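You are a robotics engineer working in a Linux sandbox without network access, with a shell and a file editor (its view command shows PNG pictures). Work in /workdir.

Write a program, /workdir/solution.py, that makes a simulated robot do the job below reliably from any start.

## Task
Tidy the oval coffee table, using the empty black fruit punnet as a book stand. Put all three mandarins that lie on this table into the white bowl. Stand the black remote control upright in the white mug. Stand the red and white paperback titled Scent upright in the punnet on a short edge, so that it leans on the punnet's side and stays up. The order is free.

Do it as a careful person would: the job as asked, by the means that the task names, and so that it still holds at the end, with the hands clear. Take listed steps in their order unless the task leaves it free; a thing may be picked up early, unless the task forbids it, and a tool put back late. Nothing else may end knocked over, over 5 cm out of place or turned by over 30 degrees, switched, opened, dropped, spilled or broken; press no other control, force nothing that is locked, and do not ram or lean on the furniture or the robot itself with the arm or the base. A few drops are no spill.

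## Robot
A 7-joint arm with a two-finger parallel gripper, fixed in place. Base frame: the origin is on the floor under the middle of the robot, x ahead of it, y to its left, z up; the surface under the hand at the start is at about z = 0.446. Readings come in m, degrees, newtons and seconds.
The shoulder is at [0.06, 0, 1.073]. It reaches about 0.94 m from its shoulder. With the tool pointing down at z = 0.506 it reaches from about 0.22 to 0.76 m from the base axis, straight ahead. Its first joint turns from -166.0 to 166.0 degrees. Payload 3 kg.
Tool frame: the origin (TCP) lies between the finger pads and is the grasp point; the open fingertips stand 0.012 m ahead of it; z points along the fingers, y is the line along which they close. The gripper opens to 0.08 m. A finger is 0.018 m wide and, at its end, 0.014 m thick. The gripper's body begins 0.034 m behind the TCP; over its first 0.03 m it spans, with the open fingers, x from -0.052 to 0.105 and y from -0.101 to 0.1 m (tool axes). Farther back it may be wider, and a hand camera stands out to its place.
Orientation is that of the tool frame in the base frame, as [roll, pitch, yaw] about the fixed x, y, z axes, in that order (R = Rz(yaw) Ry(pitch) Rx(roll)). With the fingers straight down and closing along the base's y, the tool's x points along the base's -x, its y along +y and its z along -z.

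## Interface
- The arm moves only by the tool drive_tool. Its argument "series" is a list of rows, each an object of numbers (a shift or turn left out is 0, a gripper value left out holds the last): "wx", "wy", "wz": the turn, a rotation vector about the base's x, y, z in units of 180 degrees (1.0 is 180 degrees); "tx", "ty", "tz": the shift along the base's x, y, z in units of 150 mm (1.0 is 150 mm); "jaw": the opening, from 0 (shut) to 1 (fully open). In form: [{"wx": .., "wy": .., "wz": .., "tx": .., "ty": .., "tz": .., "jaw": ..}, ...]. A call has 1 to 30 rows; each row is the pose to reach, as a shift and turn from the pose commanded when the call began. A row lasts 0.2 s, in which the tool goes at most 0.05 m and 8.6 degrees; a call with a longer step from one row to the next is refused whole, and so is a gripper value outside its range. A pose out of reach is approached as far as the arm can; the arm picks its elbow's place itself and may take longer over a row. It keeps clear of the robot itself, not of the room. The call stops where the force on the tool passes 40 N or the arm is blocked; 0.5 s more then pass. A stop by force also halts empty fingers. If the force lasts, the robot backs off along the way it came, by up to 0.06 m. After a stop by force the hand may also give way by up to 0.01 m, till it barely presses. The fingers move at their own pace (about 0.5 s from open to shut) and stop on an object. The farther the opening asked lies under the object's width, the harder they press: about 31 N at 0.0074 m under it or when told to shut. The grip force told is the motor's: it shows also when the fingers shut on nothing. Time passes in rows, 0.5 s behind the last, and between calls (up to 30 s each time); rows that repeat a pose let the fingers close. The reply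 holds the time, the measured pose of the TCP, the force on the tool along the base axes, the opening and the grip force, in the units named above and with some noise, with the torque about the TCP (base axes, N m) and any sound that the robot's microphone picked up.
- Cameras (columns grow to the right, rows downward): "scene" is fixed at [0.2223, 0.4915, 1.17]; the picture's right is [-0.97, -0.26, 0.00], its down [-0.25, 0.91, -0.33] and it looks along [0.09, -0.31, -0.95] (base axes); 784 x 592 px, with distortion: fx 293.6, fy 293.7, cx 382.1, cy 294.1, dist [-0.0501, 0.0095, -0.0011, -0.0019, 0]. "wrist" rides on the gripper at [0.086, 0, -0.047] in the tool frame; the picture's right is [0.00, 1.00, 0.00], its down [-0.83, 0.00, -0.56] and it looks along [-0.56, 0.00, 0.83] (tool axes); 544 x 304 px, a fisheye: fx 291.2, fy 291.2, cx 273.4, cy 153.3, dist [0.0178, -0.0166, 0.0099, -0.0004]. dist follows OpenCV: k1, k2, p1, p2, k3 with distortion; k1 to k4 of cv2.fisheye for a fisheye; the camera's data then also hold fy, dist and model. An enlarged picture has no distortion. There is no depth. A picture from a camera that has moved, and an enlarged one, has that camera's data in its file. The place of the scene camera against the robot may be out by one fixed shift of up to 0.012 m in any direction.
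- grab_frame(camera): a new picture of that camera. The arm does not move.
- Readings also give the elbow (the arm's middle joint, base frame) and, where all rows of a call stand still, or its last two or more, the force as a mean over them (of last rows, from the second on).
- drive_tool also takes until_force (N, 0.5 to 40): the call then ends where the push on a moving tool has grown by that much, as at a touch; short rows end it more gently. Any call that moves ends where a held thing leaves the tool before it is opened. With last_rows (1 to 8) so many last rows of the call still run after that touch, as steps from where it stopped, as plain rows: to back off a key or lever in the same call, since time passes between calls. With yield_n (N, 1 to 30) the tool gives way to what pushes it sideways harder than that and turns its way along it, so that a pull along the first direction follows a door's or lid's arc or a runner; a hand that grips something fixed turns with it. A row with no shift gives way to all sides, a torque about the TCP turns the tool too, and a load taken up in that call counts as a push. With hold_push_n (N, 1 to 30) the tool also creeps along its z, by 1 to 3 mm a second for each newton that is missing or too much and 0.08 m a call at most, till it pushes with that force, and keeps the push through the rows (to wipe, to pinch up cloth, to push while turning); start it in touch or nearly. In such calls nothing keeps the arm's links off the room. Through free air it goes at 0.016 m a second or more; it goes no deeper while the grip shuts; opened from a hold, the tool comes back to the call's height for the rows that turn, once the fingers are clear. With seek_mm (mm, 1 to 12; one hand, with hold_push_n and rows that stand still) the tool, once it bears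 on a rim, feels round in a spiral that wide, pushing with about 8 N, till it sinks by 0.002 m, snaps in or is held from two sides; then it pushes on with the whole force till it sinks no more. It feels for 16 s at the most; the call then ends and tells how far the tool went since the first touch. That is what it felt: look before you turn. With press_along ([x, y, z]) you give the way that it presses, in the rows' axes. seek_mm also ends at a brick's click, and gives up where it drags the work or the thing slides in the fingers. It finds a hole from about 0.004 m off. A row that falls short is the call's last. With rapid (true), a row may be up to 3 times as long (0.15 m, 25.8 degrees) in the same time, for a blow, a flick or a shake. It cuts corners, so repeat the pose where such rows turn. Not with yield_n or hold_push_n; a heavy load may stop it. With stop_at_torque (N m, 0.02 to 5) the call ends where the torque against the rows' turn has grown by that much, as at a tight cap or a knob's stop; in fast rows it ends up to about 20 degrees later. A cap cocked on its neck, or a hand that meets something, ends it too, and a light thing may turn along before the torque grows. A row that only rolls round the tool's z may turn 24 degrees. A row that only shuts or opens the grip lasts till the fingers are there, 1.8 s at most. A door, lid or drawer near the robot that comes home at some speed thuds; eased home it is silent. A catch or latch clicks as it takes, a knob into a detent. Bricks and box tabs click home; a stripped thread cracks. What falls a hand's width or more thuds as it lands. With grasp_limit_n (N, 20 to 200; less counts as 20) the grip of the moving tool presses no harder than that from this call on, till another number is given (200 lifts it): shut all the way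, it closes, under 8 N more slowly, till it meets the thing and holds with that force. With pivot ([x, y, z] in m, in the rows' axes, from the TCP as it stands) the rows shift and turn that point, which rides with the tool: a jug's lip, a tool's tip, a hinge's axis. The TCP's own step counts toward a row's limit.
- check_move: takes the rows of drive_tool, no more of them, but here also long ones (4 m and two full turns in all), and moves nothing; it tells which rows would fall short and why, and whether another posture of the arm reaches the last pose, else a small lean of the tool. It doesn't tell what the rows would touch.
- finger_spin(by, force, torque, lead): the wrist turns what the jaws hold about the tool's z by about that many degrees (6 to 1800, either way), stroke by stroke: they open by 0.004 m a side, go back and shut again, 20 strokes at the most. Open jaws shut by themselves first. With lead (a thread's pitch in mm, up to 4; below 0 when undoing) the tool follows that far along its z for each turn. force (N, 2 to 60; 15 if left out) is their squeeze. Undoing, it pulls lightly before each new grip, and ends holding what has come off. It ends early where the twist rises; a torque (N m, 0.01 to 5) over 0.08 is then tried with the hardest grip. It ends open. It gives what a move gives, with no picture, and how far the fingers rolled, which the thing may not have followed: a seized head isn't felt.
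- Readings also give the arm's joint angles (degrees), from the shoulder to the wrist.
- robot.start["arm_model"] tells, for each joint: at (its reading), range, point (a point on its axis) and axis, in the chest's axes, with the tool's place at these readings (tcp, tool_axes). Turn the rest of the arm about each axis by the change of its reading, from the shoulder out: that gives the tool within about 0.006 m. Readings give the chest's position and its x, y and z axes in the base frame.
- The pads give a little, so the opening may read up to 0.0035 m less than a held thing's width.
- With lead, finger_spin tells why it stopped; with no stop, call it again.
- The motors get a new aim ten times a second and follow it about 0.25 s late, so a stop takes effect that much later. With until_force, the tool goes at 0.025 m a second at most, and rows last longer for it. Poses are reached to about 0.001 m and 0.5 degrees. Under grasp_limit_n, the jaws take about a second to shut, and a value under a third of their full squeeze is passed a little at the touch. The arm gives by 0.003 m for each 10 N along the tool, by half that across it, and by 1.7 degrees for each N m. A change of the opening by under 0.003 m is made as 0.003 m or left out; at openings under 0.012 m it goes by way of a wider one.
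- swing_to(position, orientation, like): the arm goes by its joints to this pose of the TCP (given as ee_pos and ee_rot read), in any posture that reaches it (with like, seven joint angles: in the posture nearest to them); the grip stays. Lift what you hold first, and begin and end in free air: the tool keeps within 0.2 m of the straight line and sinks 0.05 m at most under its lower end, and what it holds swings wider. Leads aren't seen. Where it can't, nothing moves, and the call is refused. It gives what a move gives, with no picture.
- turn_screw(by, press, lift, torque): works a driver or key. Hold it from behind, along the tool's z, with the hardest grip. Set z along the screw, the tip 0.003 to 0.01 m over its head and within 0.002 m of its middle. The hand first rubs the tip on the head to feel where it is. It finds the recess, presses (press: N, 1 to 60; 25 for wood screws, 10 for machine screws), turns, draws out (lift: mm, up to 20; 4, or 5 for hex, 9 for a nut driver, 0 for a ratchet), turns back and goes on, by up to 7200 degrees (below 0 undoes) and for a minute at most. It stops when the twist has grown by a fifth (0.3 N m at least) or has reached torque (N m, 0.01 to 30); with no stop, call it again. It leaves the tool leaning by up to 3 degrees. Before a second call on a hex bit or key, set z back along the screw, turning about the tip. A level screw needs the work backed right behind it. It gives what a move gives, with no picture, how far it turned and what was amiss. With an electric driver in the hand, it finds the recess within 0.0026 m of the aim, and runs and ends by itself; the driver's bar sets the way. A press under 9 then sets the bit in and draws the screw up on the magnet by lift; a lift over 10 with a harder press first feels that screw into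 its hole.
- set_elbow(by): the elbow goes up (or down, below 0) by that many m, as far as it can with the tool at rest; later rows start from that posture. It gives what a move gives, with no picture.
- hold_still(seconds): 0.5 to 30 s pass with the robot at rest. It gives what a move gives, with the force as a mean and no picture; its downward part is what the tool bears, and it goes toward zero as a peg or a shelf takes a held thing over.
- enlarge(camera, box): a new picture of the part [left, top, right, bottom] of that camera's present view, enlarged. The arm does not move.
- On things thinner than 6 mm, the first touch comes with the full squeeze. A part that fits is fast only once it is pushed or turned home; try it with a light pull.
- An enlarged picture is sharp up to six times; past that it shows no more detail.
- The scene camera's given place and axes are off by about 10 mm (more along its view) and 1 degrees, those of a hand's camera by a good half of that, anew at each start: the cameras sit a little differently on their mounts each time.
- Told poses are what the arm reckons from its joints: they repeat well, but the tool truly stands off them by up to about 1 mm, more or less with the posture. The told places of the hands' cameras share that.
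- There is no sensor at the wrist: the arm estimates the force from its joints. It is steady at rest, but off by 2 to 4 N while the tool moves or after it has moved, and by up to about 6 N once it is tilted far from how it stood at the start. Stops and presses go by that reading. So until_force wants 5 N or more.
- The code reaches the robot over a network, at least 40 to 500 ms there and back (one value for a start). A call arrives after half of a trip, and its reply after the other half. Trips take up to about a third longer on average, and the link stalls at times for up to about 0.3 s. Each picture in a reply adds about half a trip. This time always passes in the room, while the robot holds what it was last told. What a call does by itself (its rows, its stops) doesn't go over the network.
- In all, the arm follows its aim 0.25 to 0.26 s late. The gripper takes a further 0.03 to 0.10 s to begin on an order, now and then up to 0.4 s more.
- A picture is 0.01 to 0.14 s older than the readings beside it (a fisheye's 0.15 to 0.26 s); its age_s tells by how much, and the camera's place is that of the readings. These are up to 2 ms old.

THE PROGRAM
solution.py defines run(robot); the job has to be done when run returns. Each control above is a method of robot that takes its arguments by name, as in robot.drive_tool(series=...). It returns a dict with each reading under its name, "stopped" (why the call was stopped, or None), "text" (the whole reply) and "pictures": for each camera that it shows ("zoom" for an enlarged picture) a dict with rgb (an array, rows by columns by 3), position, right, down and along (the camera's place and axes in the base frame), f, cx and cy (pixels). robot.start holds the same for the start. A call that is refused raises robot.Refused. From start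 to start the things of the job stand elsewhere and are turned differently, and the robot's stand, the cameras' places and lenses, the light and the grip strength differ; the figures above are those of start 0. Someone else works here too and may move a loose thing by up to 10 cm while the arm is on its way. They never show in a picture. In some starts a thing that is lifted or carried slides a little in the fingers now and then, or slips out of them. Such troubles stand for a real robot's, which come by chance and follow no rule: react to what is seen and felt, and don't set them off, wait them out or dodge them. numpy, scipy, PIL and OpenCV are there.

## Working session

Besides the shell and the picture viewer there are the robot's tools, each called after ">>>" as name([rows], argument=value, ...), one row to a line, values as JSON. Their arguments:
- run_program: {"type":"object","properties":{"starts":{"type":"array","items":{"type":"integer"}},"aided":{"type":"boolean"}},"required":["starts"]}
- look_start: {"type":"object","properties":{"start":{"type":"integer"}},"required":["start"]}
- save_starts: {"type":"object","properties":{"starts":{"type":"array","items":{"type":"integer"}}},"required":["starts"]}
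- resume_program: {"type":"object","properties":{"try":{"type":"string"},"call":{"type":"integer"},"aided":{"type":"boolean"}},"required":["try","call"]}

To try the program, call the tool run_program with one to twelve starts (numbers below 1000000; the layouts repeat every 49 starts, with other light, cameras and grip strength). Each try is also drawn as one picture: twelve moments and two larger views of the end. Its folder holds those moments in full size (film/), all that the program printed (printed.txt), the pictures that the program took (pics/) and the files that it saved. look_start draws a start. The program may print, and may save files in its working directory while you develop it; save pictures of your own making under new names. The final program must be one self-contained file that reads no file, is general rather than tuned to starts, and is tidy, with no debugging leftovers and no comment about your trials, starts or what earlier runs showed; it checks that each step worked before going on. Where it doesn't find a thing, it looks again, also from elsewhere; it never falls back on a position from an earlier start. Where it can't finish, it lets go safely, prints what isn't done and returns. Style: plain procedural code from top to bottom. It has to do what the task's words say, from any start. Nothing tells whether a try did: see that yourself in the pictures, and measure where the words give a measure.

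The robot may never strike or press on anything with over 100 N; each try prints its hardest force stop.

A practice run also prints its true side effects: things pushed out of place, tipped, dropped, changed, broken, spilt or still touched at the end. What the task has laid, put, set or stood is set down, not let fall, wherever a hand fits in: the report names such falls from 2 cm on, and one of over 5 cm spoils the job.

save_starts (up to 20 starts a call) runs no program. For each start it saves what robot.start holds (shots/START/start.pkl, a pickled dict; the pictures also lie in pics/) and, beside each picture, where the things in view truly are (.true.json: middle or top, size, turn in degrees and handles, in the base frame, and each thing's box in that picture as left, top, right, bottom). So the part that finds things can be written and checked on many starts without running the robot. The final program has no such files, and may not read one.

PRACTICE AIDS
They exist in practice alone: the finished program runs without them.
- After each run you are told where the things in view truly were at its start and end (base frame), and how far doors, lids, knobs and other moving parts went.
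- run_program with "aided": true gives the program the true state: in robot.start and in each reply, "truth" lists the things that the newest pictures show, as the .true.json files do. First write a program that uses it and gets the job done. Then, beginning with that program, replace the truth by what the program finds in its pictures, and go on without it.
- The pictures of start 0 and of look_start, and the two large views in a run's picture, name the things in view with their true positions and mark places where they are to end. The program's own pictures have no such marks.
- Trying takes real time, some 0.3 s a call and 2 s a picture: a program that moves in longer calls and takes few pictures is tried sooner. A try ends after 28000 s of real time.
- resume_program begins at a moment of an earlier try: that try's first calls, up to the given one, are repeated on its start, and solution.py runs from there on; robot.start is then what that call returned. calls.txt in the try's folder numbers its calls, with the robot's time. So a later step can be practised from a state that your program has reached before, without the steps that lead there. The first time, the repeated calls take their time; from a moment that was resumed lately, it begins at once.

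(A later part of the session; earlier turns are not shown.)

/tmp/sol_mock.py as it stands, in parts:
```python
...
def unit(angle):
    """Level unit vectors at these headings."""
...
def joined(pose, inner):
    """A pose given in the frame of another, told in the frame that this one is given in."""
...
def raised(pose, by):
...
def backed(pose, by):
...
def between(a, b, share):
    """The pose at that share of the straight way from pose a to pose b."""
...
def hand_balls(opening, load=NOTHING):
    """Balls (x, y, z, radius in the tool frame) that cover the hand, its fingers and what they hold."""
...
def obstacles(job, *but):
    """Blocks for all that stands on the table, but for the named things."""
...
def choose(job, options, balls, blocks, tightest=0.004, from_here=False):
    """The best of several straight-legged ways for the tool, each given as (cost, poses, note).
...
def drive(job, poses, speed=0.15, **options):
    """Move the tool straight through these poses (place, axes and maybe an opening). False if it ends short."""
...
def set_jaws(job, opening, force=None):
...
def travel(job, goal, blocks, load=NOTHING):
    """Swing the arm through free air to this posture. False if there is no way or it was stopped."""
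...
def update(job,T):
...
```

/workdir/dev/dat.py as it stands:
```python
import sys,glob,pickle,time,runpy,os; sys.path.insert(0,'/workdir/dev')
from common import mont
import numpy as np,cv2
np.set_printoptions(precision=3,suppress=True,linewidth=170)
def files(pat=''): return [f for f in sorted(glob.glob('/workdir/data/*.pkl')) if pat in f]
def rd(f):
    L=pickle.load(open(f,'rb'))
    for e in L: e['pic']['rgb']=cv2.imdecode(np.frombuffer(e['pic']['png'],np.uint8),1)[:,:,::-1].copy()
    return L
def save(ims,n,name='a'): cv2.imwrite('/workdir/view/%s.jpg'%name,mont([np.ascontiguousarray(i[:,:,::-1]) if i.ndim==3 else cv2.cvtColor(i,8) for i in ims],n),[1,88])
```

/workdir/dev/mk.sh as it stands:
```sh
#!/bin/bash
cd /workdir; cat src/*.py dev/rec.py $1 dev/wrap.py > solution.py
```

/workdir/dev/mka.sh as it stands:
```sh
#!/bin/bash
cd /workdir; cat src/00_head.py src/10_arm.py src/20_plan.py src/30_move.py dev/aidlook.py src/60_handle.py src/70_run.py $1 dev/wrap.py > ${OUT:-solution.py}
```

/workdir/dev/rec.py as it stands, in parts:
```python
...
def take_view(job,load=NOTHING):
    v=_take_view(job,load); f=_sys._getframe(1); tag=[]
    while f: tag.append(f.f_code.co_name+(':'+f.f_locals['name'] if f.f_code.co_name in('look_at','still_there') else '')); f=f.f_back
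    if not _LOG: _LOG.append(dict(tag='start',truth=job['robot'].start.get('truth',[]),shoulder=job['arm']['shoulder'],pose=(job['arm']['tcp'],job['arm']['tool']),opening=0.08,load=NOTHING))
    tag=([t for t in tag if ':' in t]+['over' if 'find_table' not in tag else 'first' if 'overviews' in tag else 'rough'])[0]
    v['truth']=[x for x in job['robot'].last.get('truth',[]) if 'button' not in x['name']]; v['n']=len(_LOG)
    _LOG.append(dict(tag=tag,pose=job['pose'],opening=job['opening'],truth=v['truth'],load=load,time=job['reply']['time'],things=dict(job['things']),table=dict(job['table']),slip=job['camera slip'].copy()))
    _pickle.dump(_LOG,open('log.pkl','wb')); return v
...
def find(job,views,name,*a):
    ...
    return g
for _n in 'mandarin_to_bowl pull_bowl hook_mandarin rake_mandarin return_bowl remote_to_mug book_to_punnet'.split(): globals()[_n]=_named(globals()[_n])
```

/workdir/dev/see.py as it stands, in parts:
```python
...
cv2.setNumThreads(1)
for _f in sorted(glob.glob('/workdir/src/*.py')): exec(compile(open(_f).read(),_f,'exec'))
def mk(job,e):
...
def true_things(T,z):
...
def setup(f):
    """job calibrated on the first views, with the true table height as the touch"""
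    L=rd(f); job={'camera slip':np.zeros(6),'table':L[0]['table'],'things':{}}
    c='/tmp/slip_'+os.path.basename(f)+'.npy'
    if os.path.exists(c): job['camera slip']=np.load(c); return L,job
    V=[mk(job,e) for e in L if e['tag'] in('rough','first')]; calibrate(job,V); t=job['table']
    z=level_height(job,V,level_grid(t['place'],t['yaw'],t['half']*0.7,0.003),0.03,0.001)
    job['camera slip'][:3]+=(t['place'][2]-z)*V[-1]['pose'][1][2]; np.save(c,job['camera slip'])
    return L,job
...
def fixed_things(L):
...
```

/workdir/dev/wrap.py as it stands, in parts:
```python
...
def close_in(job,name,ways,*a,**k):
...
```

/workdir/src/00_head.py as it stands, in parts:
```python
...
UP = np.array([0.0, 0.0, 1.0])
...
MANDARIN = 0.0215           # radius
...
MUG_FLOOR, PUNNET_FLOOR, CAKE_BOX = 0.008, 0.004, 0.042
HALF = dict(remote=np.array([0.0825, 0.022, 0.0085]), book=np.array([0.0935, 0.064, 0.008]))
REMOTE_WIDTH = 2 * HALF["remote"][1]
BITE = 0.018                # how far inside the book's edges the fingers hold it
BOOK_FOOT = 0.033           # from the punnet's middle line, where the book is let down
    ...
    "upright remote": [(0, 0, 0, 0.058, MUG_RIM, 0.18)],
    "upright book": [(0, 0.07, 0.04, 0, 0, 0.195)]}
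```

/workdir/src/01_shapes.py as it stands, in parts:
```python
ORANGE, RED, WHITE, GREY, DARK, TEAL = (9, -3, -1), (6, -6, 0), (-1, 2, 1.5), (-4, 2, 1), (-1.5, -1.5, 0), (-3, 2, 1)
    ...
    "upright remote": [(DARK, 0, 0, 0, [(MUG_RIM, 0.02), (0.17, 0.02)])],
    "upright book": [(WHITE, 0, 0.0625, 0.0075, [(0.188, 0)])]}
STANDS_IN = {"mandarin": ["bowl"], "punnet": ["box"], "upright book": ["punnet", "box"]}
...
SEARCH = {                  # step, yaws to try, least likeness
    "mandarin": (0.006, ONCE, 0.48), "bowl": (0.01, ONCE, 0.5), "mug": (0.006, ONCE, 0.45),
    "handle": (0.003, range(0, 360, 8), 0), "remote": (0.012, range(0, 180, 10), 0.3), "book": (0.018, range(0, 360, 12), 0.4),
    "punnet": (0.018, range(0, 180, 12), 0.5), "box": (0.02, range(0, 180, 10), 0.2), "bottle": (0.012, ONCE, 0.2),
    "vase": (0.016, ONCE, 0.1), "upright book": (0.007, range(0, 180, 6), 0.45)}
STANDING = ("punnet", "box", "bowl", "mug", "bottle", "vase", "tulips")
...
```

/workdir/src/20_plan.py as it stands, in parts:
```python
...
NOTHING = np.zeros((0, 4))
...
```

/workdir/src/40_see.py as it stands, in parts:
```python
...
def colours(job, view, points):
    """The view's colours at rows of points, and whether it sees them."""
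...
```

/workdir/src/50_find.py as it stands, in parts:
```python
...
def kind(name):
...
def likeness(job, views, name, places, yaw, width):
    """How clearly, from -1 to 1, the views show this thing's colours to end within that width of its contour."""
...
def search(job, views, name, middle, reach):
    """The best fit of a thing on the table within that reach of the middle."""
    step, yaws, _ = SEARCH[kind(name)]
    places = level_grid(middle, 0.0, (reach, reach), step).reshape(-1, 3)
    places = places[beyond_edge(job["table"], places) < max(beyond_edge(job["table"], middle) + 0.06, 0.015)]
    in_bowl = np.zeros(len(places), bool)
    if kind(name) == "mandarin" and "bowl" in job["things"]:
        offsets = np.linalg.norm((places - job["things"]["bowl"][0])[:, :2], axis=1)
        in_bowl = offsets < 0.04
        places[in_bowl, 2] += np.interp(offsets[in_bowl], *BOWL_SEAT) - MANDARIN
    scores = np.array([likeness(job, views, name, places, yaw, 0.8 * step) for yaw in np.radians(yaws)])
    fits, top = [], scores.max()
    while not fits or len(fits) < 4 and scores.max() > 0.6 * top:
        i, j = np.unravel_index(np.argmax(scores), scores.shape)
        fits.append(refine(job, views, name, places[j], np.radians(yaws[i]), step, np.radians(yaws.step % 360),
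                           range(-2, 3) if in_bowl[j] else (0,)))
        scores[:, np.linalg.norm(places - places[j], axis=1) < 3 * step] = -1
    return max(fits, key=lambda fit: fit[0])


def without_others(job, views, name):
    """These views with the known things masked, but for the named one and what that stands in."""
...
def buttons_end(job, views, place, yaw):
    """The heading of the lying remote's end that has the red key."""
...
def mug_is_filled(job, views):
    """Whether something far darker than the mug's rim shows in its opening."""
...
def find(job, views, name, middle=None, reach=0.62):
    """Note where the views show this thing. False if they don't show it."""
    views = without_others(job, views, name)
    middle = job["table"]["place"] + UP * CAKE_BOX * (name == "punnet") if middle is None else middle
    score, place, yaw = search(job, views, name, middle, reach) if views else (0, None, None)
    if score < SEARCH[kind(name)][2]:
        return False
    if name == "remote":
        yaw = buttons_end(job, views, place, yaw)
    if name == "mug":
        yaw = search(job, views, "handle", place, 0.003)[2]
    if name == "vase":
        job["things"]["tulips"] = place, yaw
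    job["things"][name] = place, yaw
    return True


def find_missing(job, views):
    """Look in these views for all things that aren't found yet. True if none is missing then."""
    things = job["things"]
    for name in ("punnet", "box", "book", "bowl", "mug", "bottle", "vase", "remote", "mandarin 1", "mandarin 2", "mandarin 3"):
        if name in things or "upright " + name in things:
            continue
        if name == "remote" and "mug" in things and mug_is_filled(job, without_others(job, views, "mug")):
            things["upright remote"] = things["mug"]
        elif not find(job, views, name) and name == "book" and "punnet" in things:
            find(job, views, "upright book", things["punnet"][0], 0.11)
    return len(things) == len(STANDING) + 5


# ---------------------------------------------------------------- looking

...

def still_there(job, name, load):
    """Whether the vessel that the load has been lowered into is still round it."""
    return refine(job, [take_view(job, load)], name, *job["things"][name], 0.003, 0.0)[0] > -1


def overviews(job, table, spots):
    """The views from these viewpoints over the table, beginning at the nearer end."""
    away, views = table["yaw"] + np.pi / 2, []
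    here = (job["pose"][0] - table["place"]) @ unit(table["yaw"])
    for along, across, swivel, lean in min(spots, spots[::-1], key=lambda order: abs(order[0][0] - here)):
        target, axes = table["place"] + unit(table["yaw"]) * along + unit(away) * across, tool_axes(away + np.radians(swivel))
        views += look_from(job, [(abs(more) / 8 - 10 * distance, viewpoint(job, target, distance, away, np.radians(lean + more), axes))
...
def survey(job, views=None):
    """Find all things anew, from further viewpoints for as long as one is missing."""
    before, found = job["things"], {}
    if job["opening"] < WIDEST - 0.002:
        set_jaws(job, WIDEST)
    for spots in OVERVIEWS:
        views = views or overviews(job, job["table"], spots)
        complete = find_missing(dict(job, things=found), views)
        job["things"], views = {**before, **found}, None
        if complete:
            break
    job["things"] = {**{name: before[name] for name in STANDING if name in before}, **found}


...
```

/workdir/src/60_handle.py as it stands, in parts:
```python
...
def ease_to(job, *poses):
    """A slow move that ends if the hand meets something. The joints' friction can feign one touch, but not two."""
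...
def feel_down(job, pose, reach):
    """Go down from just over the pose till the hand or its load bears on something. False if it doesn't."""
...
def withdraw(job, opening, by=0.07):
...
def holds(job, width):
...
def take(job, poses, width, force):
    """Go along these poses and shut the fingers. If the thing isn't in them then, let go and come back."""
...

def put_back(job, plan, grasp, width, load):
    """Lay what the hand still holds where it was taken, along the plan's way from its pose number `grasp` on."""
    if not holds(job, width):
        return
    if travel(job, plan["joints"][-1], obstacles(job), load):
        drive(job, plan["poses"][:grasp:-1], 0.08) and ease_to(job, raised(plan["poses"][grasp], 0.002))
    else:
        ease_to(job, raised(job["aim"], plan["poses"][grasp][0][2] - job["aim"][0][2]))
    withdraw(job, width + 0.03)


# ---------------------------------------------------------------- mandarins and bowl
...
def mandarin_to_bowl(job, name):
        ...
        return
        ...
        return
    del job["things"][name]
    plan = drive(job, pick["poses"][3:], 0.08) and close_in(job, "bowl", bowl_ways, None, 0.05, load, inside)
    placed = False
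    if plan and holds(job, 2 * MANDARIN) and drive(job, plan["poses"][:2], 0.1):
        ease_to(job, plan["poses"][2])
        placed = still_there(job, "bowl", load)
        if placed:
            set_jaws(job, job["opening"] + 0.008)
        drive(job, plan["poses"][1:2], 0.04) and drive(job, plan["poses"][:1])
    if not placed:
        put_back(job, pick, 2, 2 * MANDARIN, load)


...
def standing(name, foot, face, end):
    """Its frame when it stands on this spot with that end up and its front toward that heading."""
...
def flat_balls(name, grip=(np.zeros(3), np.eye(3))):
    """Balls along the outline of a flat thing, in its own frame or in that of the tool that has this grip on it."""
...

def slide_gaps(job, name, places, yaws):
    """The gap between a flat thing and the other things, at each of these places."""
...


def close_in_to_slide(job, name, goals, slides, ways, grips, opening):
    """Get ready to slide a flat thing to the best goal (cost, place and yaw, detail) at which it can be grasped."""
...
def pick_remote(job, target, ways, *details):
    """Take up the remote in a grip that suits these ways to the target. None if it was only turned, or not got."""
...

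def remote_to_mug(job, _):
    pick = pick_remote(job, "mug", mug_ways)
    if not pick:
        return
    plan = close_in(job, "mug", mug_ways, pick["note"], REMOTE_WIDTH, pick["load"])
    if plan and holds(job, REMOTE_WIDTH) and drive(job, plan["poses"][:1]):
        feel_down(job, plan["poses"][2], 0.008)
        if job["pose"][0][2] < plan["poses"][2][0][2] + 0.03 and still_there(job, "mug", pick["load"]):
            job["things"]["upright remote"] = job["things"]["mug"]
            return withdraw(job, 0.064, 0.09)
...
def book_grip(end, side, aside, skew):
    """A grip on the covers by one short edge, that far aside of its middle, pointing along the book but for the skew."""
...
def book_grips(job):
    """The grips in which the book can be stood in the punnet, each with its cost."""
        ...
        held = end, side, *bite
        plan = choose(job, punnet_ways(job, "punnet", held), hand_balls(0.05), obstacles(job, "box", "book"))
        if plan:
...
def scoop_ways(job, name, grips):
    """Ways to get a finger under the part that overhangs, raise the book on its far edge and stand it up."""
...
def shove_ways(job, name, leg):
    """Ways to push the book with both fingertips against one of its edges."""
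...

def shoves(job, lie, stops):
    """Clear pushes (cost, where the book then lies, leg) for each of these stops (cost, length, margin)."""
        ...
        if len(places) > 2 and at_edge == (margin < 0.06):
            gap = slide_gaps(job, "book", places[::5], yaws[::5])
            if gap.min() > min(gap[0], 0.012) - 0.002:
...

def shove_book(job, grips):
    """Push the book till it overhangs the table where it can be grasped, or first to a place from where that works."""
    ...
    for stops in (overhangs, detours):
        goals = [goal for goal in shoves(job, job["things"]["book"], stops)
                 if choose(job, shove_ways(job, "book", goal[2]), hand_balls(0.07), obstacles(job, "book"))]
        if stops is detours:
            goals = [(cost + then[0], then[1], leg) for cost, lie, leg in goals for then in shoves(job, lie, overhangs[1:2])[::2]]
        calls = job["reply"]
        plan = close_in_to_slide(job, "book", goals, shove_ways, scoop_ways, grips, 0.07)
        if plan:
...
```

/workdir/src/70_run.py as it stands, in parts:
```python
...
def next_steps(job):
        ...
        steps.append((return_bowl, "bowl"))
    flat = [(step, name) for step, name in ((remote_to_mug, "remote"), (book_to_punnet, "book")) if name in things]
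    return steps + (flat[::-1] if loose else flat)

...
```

View /workdir/view/a.jpg

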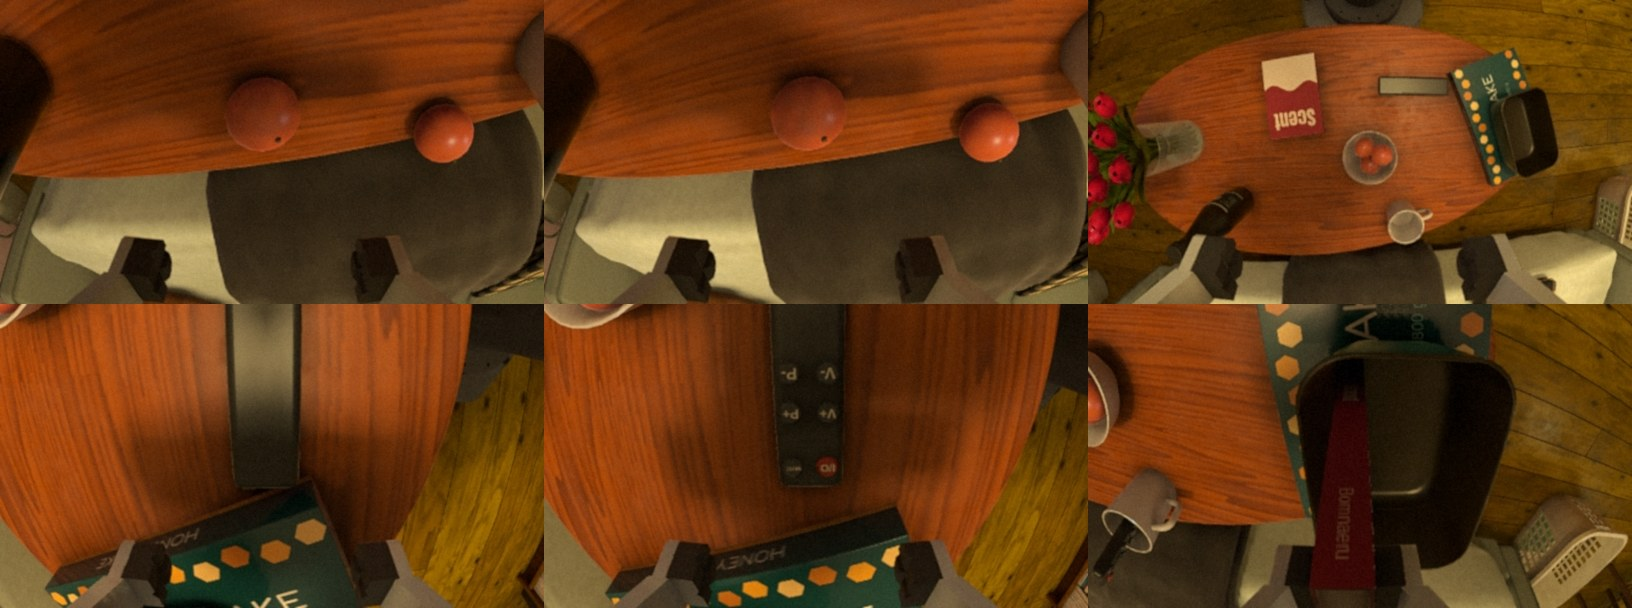

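```bash
cd /workdir && cat > dev/ed.py <<'EOF'
import sys
def sub(f,a,b):
    f='/workdir/src/'+f+'.py'; s=open(f).read()
    assert s.count(a)==1,(f,s.count(a),a[:70]); open(f,'w').write(s.replace(a,b))
def fn(f,name,new):
    """replace a whole function"""
    f='/workdir/src/'+f+'.py'; s=open(f).read(); i=s.index('def %s('%name); j=s.find('\n\n\n',i); j=len(s)-1 if j<0 else j
    open(f,'w').write(s[:i]+new.strip('\n')+s[j:] if new else s[:i]+s[j+3:])
EOF
cat > dev/t.py <<'EOF'
from ed import *
sub('00_head','''book=np.array([0.0935, 0.064, 0.008]))
''','''book=np.array([0.0935, 0.064, 0.008]))
HALF["turned book"] = HALF["book"]
''')
sub('00_head','''    "upright book": [(0, 0.07, 0.04, 0, 0, 0.195)]}''','''    "upright book": [(0, 0.07, 0.04, 0, 0, 0.195)],
    "turned book": [(0, 0.0935, 0.064, 0, 0, 0.016)],
    "standing book": [(0, 0.064, 0.008, 0, 0, 0.187)]}''')
sub('01_shapes','''[(0.188, 0)])]}''','''[(0.188, 0)])],
    "turned book": [(RED, 0, 0.0925, 0.0625, [(0.016, 0)])],
    "standing book": [(WHITE, 0, 0.0625, 0.0075, [(0.187, 0)])]}
BOOKS = {"book", "upright book", "turned book", "standing book"}    # face up, in the punnet, or as it may land from a slip''')
sub('01_shapes','''"upright book": (0.007, range(0, 180, 6), 0.45)}''','''"upright book": (0.007, range(0, 180, 6), 0.5),
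    "turned book": (0.018, range(0, 180, 12), 0.65), "standing book": (0.007, range(0, 180, 6), 0.5)}''')
fn('50_find','refine','''
def refine(job, views, name, guess, yaw, step, span, levels=(0,)):
    """How clearly the thing shows where it fits the views best near this guess and yaw, and where that is."""
    place, moves = guess, np.array(list(product(np.linspace(-1.5, 1.5, 7), np.linspace(-1.5, 1.5, 7), levels)))
    while step > 0.001:
        places, yaws = place + moves * step, np.unique(yaw + span * np.linspace(-1, 1, 7))
        scores = np.array([likeness(job, views, name, places, yaw, max(0.6 * step, 0.002)) for yaw in yaws])
        weights = np.exp(60 * (scores - scores.max() - 3 * np.linalg.norm(places - guess, axis=1)))
        place, yaw = np.average(places, 0, weights.sum(0)), np.average(yaws, 0, weights.sum(1))
        step, span = step / 2, span / 2
    return scores.max(), place, yaw
''')
sub('50_find','''    fits, top = [], scores.max()
''','''    fits, top, span = [], scores.max(), np.radians(yaws.step % 360)
''')
sub('50_find','''step, np.radians(yaws.step % 360),
                           range(-2, 3) if in_bowl[j] else (0,)))''','''step, span, range(-2, 3) if in_bowl[j] else (0,)))''')
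sub('50_find','''    return max(fits, key=lambda fit: fit[0])''','''    if name in job["things"]:       # where the fits are about as good, it is still in its last place
        score, *lie = refine(job, views, name, *job["things"][name], 0.005, span / 3)
        fits.append((score + 0.06, *lie))
    return max(fits, key=lambda fit: fit[0])''')
sub('50_find','''    if name == "remote":
        yaw = buttons_end(job, views, place, yaw)
''','''    if name in ("remote", "punnet", "turned book", "standing book") and name in job["things"]:
        yaw += np.pi * (np.cos(yaw - job["things"][name][1]) < 0)
    elif name == "remote":
        yaw = buttons_end(job, views, place, yaw)
''')
fn('50_find','find_missing','''
def find_missing(job, views):
    """Look in these views for all things that aren't found yet. True if none is missing then."""
    things = job["things"]
    for name in ("punnet", "box", "book", "bowl", "mug", "bottle", "vase", "remote", "mandarin 1", "mandarin 2", "mandarin 3",
                 "turned book", "standing book"):
        if set(things) & (BOOKS if name in BOOKS else {name, "upright " + name}):
            continue
        if name == "remote" and "mug" in things and mug_is_filled(job, without_others(job, views, "mug")):
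            things["upright remote"] = things["mug"]
        elif not find(job, views, name) and name == "book" and "punnet" in things:
            find(job, views, "upright book", things["punnet"][0], 0.11)
    return len(things) == len(STANDING) + 5
''')
fn('50_find','still_there','''
def still_there(job, name, load):
    """Whether the vessel that the load has been lowered into is round it. The mug then hides the remote's edges."""
    place, yaw = job["things"][name]
    if name != "mug":
        return refine(job, [take_view(job, load)], name, place, yaw, 0.003, 0.0)[0] > (0.25 if name == "bowl" else 0.45)
    view, middle = take_view(job), place + UP * np.linspace(0.03, 0.085, 24)[:, None]
    sides = np.array([-1, 1])[:, None, None] * job["pose"][1][:, 1]
    (inner, seen), (outer, also) = (colours(job, view, middle + sides * half) for half in (0.02, 0.03))
    return ((np.linalg.norm(inner - outer, axis=2) < 0.4) & seen & also).sum() > 0.7 * (seen & also).sum()
''')
sub('60_handle','''def put_back(job, plan''','''def lower_into(job, name, ways, held, width, load, reach, but=()):
    """Lower the load into this vessel. Gives the plan if it got down; where the vessel doesn't show then, it looks anew."""
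    places = []
    while len(places) < 3 and holds(job, width):
        plan = close_in(job, name, ways, held, width + 0.007, load, but)
        if not plan or not holds(job, width) or not drive(job, plan["poses"][:1]):
            return None
        hover, over, down = plan["poses"][:3]
        unmoved = any(np.linalg.norm(job["things"][name][0] - place) < 0.005 for place in places)
        places.append(job["things"][name][0])
        ease_to(job, over) and feel_down(job, down, reach)
        if holds(job, width) and job["pose"][0][2] < down[0][2] + 0.025 and (unmoved or still_there(job, name, load)):
            return plan
        drive(job, [pose for pose in (over, hover) if pose[0][2] > job["aim"][0][2]], 0.05)
        if unmoved:
            return None
    return None


def put_back(job, plan''')
sub('60_handle','''    plan = drive(job, pick["poses"][3:], 0.08) and close_in(job, "bowl", bowl_ways, None, 0.05, load, inside)
    placed = False
    if plan and holds(job, 2 * MANDARIN) and drive(job, plan["poses"][:2], 0.1):
        ease_to(job, plan["poses"][2])
        placed = still_there(job, "bowl", load)
        if placed:
            set_jaws(job, job["opening"] + 0.008)
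        drive(job, plan["poses"][1:2], 0.04) and drive(job, plan["poses"][:1])
    if not placed:
        put_back(job, pick, 2, 2 * MANDARIN, load)
''','''    plan = drive(job, pick["poses"][3:], 0.08) and lower_into(job, "bowl", bowl_ways, None, 2 * MANDARIN, load, 0.0, inside)
    if not plan:
        return put_back(job, pick, 2, 2 * MANDARIN, load)
    set_jaws(job, job["opening"] + 0.008)
    drive(job, plan["poses"][1:2], 0.04) and drive(job, plan["poses"][:1])
''')
fn('60_handle','remote_to_mug','''
def remote_to_mug(job, _):
    pick = pick_remote(job, "mug", mug_ways)
    if pick and lower_into(job, "mug", mug_ways, pick["note"], REMOTE_WIDTH, pick["load"], 0.008):
        job["things"]["upright remote"] = job["things"]["mug"]
        withdraw(job, 0.064, 0.09)
    elif pick:
        put_back(job, pick, 2, REMOTE_WIDTH, pick["load"])
''')
sub('60_handle','obstacles(job, "box", "book"))','obstacles(job, "box", *BOOKS))')
sub('60_handle','def shoves(job, lie, stops):','def shoves(job, name, lie, stops):')
sub('60_handle','slide_gaps(job, "book", places','slide_gaps(job, name, places')
sub('60_handle','def shove_book(job, grips):','def shove_book(job, name, grips):')
sub('60_handle','''shoves(job, job["things"]["book"], stops)
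                 if choose(job, shove_ways(job, "book", goal[2]), hand_balls(0.07), obstacles(job, "book"))]''','''shoves(job, name, job["things"][name], stops)
                 if choose(job, shove_ways(job, name, goal[2]), hand_balls(0.07), obstacles(job, name))]''')
sub('60_handle','shoves(job, lie, overhangs[1:2])','shoves(job, name, lie, overhangs[1:2])')
sub('60_handle','close_in_to_slide(job, "book", goals','close_in_to_slide(job, name, goals')
fn('60_handle','book_to_punnet','''
def scoop_book(job, name, grips):
    """Get the lying book into the fingers. None if it was only pushed, or not got."""
    if not choose(job, scoop_ways(job, name, grips), hand_balls(0.055), obstacles(job, name)):
        return shove_book(job, name, grips)
    pick = close_in(job, name, scoop_ways, grips, 0.055)
    if not pick:
        return None
    poses, pitch = pick["poses"], pick["note"][1]
    bow = 2 * np.linalg.norm(poses[3][0] - poses[2][0]) * np.tan(pitch / 4)
    steps = [backed(between(*poses[2:4], share), bow * share * (1 - share)) + (0.055 - 0.033 * share,)
             for share in np.linspace(0, 1, 13)[1:]]
    if drive(job, poses[:2]) and ease_to(job, poses[2]) and drive(job, steps, 0.04):
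        set_jaws(job, 0, 200)
        if holds(job, BOOK_WIDTH):
            return pick
    drive(job, [poses[2] + (0.055,), poses[1]], 0.04) and drive(job, poses[:1])
    return None


def top_ways(job, name, grips):
    """Ways to take the book by its top where it stands on the table."""
    place, yaw = job["things"][name]
    ways = []
    for (cost, held), face in product(grips, (-np.pi / 2, np.pi / 2)):
        pose = joined(standing("book", place, yaw + face, held[0]), book_grip(*held))
        ways.append((cost + abs(held[3]) / 30, [backed(raised(pose, 0.06), 0.07), backed(pose, 0.055), backed(pose, 0.04), pose,
                                                raised(pose, 0.06)], (held, face)))
    return ways


def book_to_punnet(job, name):
    if name == "standing book":
        pick = close_in(job, name, top_ways, book_grips(job), 0.045)
        pick = pick and take(job, pick["poses"][:4], BOOK_WIDTH, 200) and pick
    else:
        pick = scoop_book(job, name, book_grips(job))
    if not pick:
        return
    del job["things"][name]
    held = pick["note"][0]
    load = flat_balls("book", book_grip(*held))
    plan = drive(job, pick["poses"][4:], 0.1) and lower_into(job, "punnet", punnet_ways, held, BOOK_WIDTH, load, 0.012, ["box"])
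    if not plan:
        return put_back(job, pick, 3, BOOK_WIDTH, load)
    place, yaw = job["things"]["punnet"]
    job["things"]["upright book"] = place + unit(yaw + plan["note"][0]) * 0.06, yaw
    lifted = [raised(pose, job["pose"][0][2] - plan["poses"][2][0][2] + 0.003) for pose in plan["poses"][2:5]]
    drive(job, lifted + [raised(lifted[-1], -0.002)], 0.02)
    for opening in (0.021, 0.028):
        set_jaws(job, opening)
    withdraw(job, 0.05)
''')
sub('00_head','REMOTE_WIDTH = 2 * HALF["remote"][1]','REMOTE_WIDTH, BOOK_WIDTH = 2 * HALF["remote"][1], 2 * HALF["book"][2]     # between the fingers')
sub('70_run','''    flat = [(step, name) for step, name in ((remote_to_mug, "remote"), (book_to_punnet, "book")) if name in things]
''','''    flat = [(remote_to_mug, "remote")] * ("remote" in things) + [(book_to_punnet, name) for name in BOOKS & set(things) - {"upright book"}]
''')
EOF
cd dev && python t.py; cd ..; sed -n 1,60p dev/ev2.py | cut -c1-220; grep -n "holds(job" src/*.py | wc -l
```

```text
# first survey, offline
exec(open('/workdir/dev/see.py').read())
_search=search; SC={}
def search(job,views,name,middle,reach):
    r=_search(job,views,name,middle,reach); SC[name]=r[0]; return r
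def report(job,T):
    out=[]
    for n,s in SC.items():
        t='%s%s %2.0f'%(n[0]+n[-2:] if n.startswith('up') else n[:3],'' if n in job['things'] or n=='handle' else '-',s*100)
        c=[T[k] for k in T if kind(k)==kind(n)]
        if n in job['things'] and c and not n.startswith('up'):
            p,yw=job['things'][n]; q,y=min(c,key=lambda r:np.linalg.norm(r[0]-p)); d=np.linalg.norm((p-q)[:2])*1000; per=180 if n in('box','punnet') else 360; a=(np.degrees(yw-y)+per/2)%per-per/2
            if d>(12 if n in('vase','bottle','box') else 2.5): t+=' D%.0f'%d
            if n in('remote','book','punnet','box','mug') and abs(a)>(10 if n=='mug' else 1.5): t+=' A%.0f'%a
        out.append(t)
    SC.clear(); return '|'.join(out)
if __name__=='__main__':
  for f in sum([files(a) for a in sys.argv[1:]],[]):
    L=rd(f); t=L[0]['table']=ref_table(L); job=newjob(L); V=[mk(job,e) for e in L if e['tag']=='rough']; calibrate(job,V)
    a=heading(np.mean([v['pose'][0] for v in V],0)-job['arm']['shoulder']); mid=np.array([0.06,0,0.446])+unit(a)*0.35
    fit_table(job,V,mid,(0.7,1.1)); e0=terr(job,t); n=len(V)
    V+=[mk(job,e) for e in L if e['tag']=='first']; calibrate(job,V); fit_table(job,V,mid,(0.7,1.1))
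    find_all(job,V); trace_edge(job,V); T=fixed_things(L); T.update(true_things(L[6]['truth'],t['place'][2]))
    pickle.dump(job,open('/tmp/job_'+os.path.basename(f),'wb'))
    print(f[-8:-4],e0,terr(job,t),report(job,T),flush=True)
7
```

```bash
cd /workdir && cat > dev/t.py <<'EOF'
from ed import *
sub('60_handle','''        if not plan:
            return None
        if load is NOTHING and''','''        if not plan or len(load) and job["opening"] < opening / 2:
            return None
        if load is NOTHING and''')
sub('60_handle','''    if travel(job, plan["joints"][-1], obstacles(job), load):
        drive(job, plan["poses"][:grasp:-1], 0.08) and ease_to(job, raised(plan["poses"][grasp], 0.002))
    else:
        ease_to(job, raised(job["aim"], plan["poses"][grasp][0][2] - job["aim"][0][2]))
    withdraw(job, width + 0.03)
''','''    if travel(job, plan["joints"][-1], obstacles(job), load):
        drive(job, plan["poses"][:grasp:-1], 0.08) and ease_to(job, raised(plan["poses"][grasp], 0.002))
        drive(job, plan.get("way out", []), 0.04)
    else:
        ease_to(job, raised(job["aim"], plan["poses"][grasp][0][2] - job["aim"][0][2]))
    withdraw(job, max(width + 0.03, job["opening"]))
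''')
sub('60_handle','''             for share in np.linspace(0, 1, 13)[1:]]
    if drive(job, poses[:2]) and ease_to(job, poses[2]) and drive(job, steps, 0.04):
        set_jaws(job, 0, 200)
        if holds(job, BOOK_WIDTH):
            return pick
''','''             for share in np.linspace(0, 1, 13)]
    if drive(job, poses[:2]) and ease_to(job, poses[2]) and drive(job, steps[1:], 0.04):
        set_jaws(job, 0, 200)
        if holds(job, BOOK_WIDTH):
            return {**pick, "way out": steps[::-1] + [poses[1]]}
''')
EOF
cd dev && python t.py; cd ..; cat > dev/ev5.py <<'EOF'
# close looks, offline: prior near the truth, and far from it
exec(open('/workdir/dev/see.py').read())
import collections
_search=search; SC={}
def search(job,views,name,*a):
    r=_search(job,views,name,*a); SC[name]=r[0]; return r
def looks(pats):
  for f in sum([files(a) for a in pats],[]):
    old=os.path.basename(f)<'026'
    if old: L,job=setup(f)
    else: L=rd(f)
    for i,e in enumerate(L):
        n=e['tag'].replace('look_at:','')
        if kind(n) not in SEARCH or not e['truth']: continue
        if not old: job={'camera slip':e['slip'],'table':e['table']}
        T=true_things(e['truth'],job['table']['place'][2])
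        if old:
            c=[k for k in T if kind(k)==kind(n)]
            if not c: continue
            n=min(c,key=lambda k:np.linalg.norm(T[k][0]-e['pose'][0]-0.11*e['pose'][1][:,2])); job['things']={**fixed_things(L),**T}; t=T[n]
        else:
            job['things']=dict(e['things']); c=[T[k] for k in T if kind(k)==kind(n)]
            if not c: continue
            t=min(c,key=lambda t:np.linalg.norm(t[0]-job['things'][n][0]))
        yield f,i,job,mk(job,e),n,t
if __name__=='__main__':
  S=collections.defaultdict(list); R=np.random.default_rng(0); only=sys.argv[1]
  for f,i,job,v,n,t in looks(sys.argv[2:]):
    if only not in n: continue
    for far in (0.002,0.06):
        job['things'][n]=t[0]+unit(R.uniform(0,7))*far,t[1]+R.normal(0,0.01); ok=find(job,[v],n,job['things'][n][0],0.13)
        S[kind(n),far,ok].append((SC[n],np.linalg.norm((job['things'][n][0]-t[0])[:2])*1000*ok,os.path.basename(f)[:-4],i))
  for k,a in sorted(S.items()):
    s=np.array([x[:2] for x in a]); print(k,len(a),np.percentile(s[:,0],[0,10,50,100]).round(2),min(a)[2:],'err',np.percentile(s[:,1],[50,90,100]).round(1),[x[2:] for x in a if x[1]>4][:5])
EOF
time python dev/ev5.py "" 020 023 028
cat > dev/t.py <<'EOF'
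__name__='x'; exec(open('/workdir/dev/ev5.py').read())
for f,i0 in (('028_start24',54),('028_start24',57),('028_start24',60),('028_start24',50),('028_start3.',57),('028_start37',44)):
    L=rd(files(f)[0]); e=L[i0]; job={'camera slip':e['slip'],'table':e['table'],'things':{}}; V=[mk(job,e) for e in L[i0:i0+3]]; t=time.time(); find_missing(job,V)
    for n in('turned book','standing book'): job['things'].pop(n,0); find(job,V,n)
    print(f,i0,'%.1fs'%(time.time()-t),{k:round(float(v),2) for k,v in SC.items() if 'book' in k or k=='punnet'},job['things'].get('standing book'))
EOF
python dev/t.py
```

```text
028_start24 54 5.7s {'punnet': 0.85, 'book': 0.17, 'upright book': 0.26, 'turned book': 0.12, 'standing book': 0.91} (array([0.352, 0.222, 0.455]), np.float64(-0.019499493452075085))
028_start24 57 5.7s {'punnet': 0.21, 'book': 0.15, 'upright book': 0.26, 'turned book': 0.15, 'standing book': 0.92} (array([0.353, 0.221, 0.455]), np.float64(-0.019567415046739707))
028_start24 60 5.9s {'punnet': 0.8, 'book': 0.18, 'upright book': 0.21, 'turned book': 0.13, 'standing book': 0.72} (array([0.352, 0.221, 0.455]), np.float64(-0.01279857554569601))
028_start24 50 3.7s {'punnet': 0.86, 'book': 0.79, 'upright book': 0.21, 'turned book': 0.13, 'standing book': 0.28} None
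028_start3. 57 4.0s {'punnet': 0.51, 'book': 0.25, 'upright book': 0.88, 'turned book': 0.18, 'standing book': 0.28} None
028_start37 44 3.8s {'punnet': 0.56, 'book': 0.23, 'upright book': 0.88, 'turned book': 0.17, 'standing book': 0.25} NoneTraceback (most recent call last):
  File "/workdir/dev/ev5.py", line 28, in <module>
    for f,i,job,v,n,t in looks(sys.argv[2:]):
                         ~~~~~^^^^^^^^^^^^^^
  File "/workdir/dev/ev5.py", line 25, in looks
    yield f,i,job,mk(job,e),n,t
                  ~~^^^^^^^
  File "<string>", line 5, in mk
  File "/workdir/src/40_see.py", line 11, in make_view
    bent = np.array([[picture["f"], 0, picture["cx"]], [0, picture["fy"], picture["cy"]], [0, 0, 1]])
                                                           ~~~~~~~^^^^^^
KeyError: 'fy'

real	0m1.075s
user	0m1.167s
sys	0m0.072s
```

```bash
cd /workdir && cat > dev/t.py <<'EOF'
from ed import *
sub('50_find','''        complete = find_missing(dict(job, things=found), views)
''','''        anew = dict(job, things=found)
        if "upright book" in before.keys() - found.keys() and find(anew, views, "upright book", before["punnet"][0], 0.11):
            found.update(punnet=before["punnet"], box=before["box"])        # the book hides much of them
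        complete = find_missing(anew, views)
''')
EOF
cd dev && python t.py; cd ..; python - <<'EOF'
import pickle,glob
for f in sorted(glob.glob('/workdir/data/02[03]*')):
    L=pickle.load(open(f,'rb')); b=[(i,e['tag'],e['pic']['file']) for i,e in enumerate(L) if 'fy' not in e['pic']]
    if b: print(f[-18:],b)
EOF
sed -i "s/or not e\['truth'\]: continue/or not e['truth'] or 'fy' not in e['pic']: continue/" dev/ev5.py; time python dev/ev5.py "" 020 023 028
```

```text
a/020_start108.pkl [(25, 'mug', '174_zoom'), (32, 'punnet', '232_zoom')]
a/020_start164.pkl [(25, 'mug', '162_zoom')]
a/020_start216.pkl [(29, 'mug', '197_zoom'), (36, 'punnet', '260_zoom')]
ta/020_start24.pkl [(21, 'mandarin 0', '144_zoom')]
ta/020_start55.pkl [(31, 'mug', '215_zoom'), (38, 'punnet', '271_zoom')]
a/023_start164.pkl [(25, 'mug', '163_zoom'), (32, 'punnet', '226_zoom')]
a/023_start216.pkl [(33, 'mug', '216_zoom'), (40, 'punnet', '279_zoom')]
ta/023_start24.pkl [(18, 'mug', '120_zoom'), (25, 'punnet', '180_zoom')]
a/023_start271.pkl [(18, 'mandarin 1', '117_zoom'), (26, 'mug', '196_zoom'), (33, 'punnet', '254_zoom')]
a/023_start319.pkl [(37, 'mug', '246_zoom'), (44, 'punnet', '304_zoom')]
a/023_start371.pkl [(33, 'mug', '209_zoom'), (40, 'punnet', '265_zoom')]
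a/023_start429.pkl [(22, 'mug', '149_zoom'), (29, 'punnet', '207_zoom')]
a/023_start446.pkl [(38, 'mug', '253_zoom'), (45, 'punnet', '309_zoom')]
a/023_start497.pkl [(30, 'mug', '191_zoom'), (37, 'punnet', '248_zoom')]
a/023_start548.pkl [(30, 'mug', '190_zoom'), (37, 'punnet', '245_zoom')]
a/023_start598.pkl [(28, 'mug', '183_zoom'), (35, 'punnet', '240_zoom')]
a/023_start650.pkl [(30, 'mug', '195_zoom'), (37, 'punnet', '253_zoom')]
('book', 0.002, True) 39 [0.56 0.64 0.77 0.89] ('028_start37', 36) err [1.4 2.2 3.4] []
('book', 0.06, True) 39 [0.5  0.58 0.71 0.83] ('028_start37', 36) err [1.5 2.4 3.4] []
('bowl', 0.002, False) 1 [0.12 0.12 0.12 0.12] ('023_start319', 10) err [0. 0. 0.] []
('bowl', 0.002, True) 98 [0.91 1.   1.04 1.05] ('023_start650', 26) err [1.2 2.  2.8] []
('bowl', 0.06, False) 1 [0.14 0.14 0.14 0.14] ('023_start319', 10) err [0. 0. 0.] []
('bowl', 0.06, True) 98 [0.85 0.94 0.98 0.99] ('023_start650', 26) err [1.2 2.1 3.1] []
('mandarin', 0.002, False) 1 [0.06 0.06 0.06 0.06] ('028_start24', 24) err [0. 0. 0.] []
('mandarin', 0.002, True) 73 [0.71 0.91 1.04 1.05] ('028_start3', 21) err [0.9 1.6 2.5] []
('mandarin', 0.06, False) 1 [0.06 0.06 0.06 0.06] ('028_start24', 24) err [0. 0. 0.] []
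('mandarin', 0.06, True) 73 [0.65 0.85 0.98 0.99] ('028_start3', 21) err [0.9 1.8 2.6] []
('mug', 0.002, False) 5 [0.06 0.06 0.06 0.26] ('028_start24', 37) err [0. 0. 0.] []
('mug', 0.002, True) 5 [1.   1.   1.02 1.04] ('028_start3', 39) err [1.5 1.9 2.1] []
('mug', 0.06, False) 5 [0.06 0.06 0.06 0.24] ('028_start24', 37) err [0. 0. 0.] []
('mug', 0.06, True) 5 [0.94 0.94 0.96 0.98] ('028_start3', 39) err [1.6 2.1 2.2] []
('punnet', 0.002, True) 2 [0.83 0.83 0.83 0.83] ('028_start37', 42) err [1.2 1.2 1.2] []
('punnet', 0.06, True) 2 [0.77 0.77 0.77 0.77] ('028_start37', 42) err [1.2 1.3 1.3] []
('remote', 0.002, True) 47 [0.63 0.68 0.8  0.98] ('020_start164', 24) err [1.5 2.1 7.7] [('028_start3', 43)]
('remote', 0.06, True) 47 [0.57 0.62 0.74 0.92] ('020_start164', 24) err [1.7 2.3 7.8] [('028_start3', 43)]
real	0m29.587s
user	0m29.626s
sys	0m0.112s
```

```bash
cd /workdir && cat >> dev/rec.py <<'EOF'
_still=still_there
def still_there(job,name,load):
    r=_still(job,name,load); print('  = still',name,r); return r
EOF
bash dev/mk.sh && python -c "import solution"
```

```text
(no output)
```

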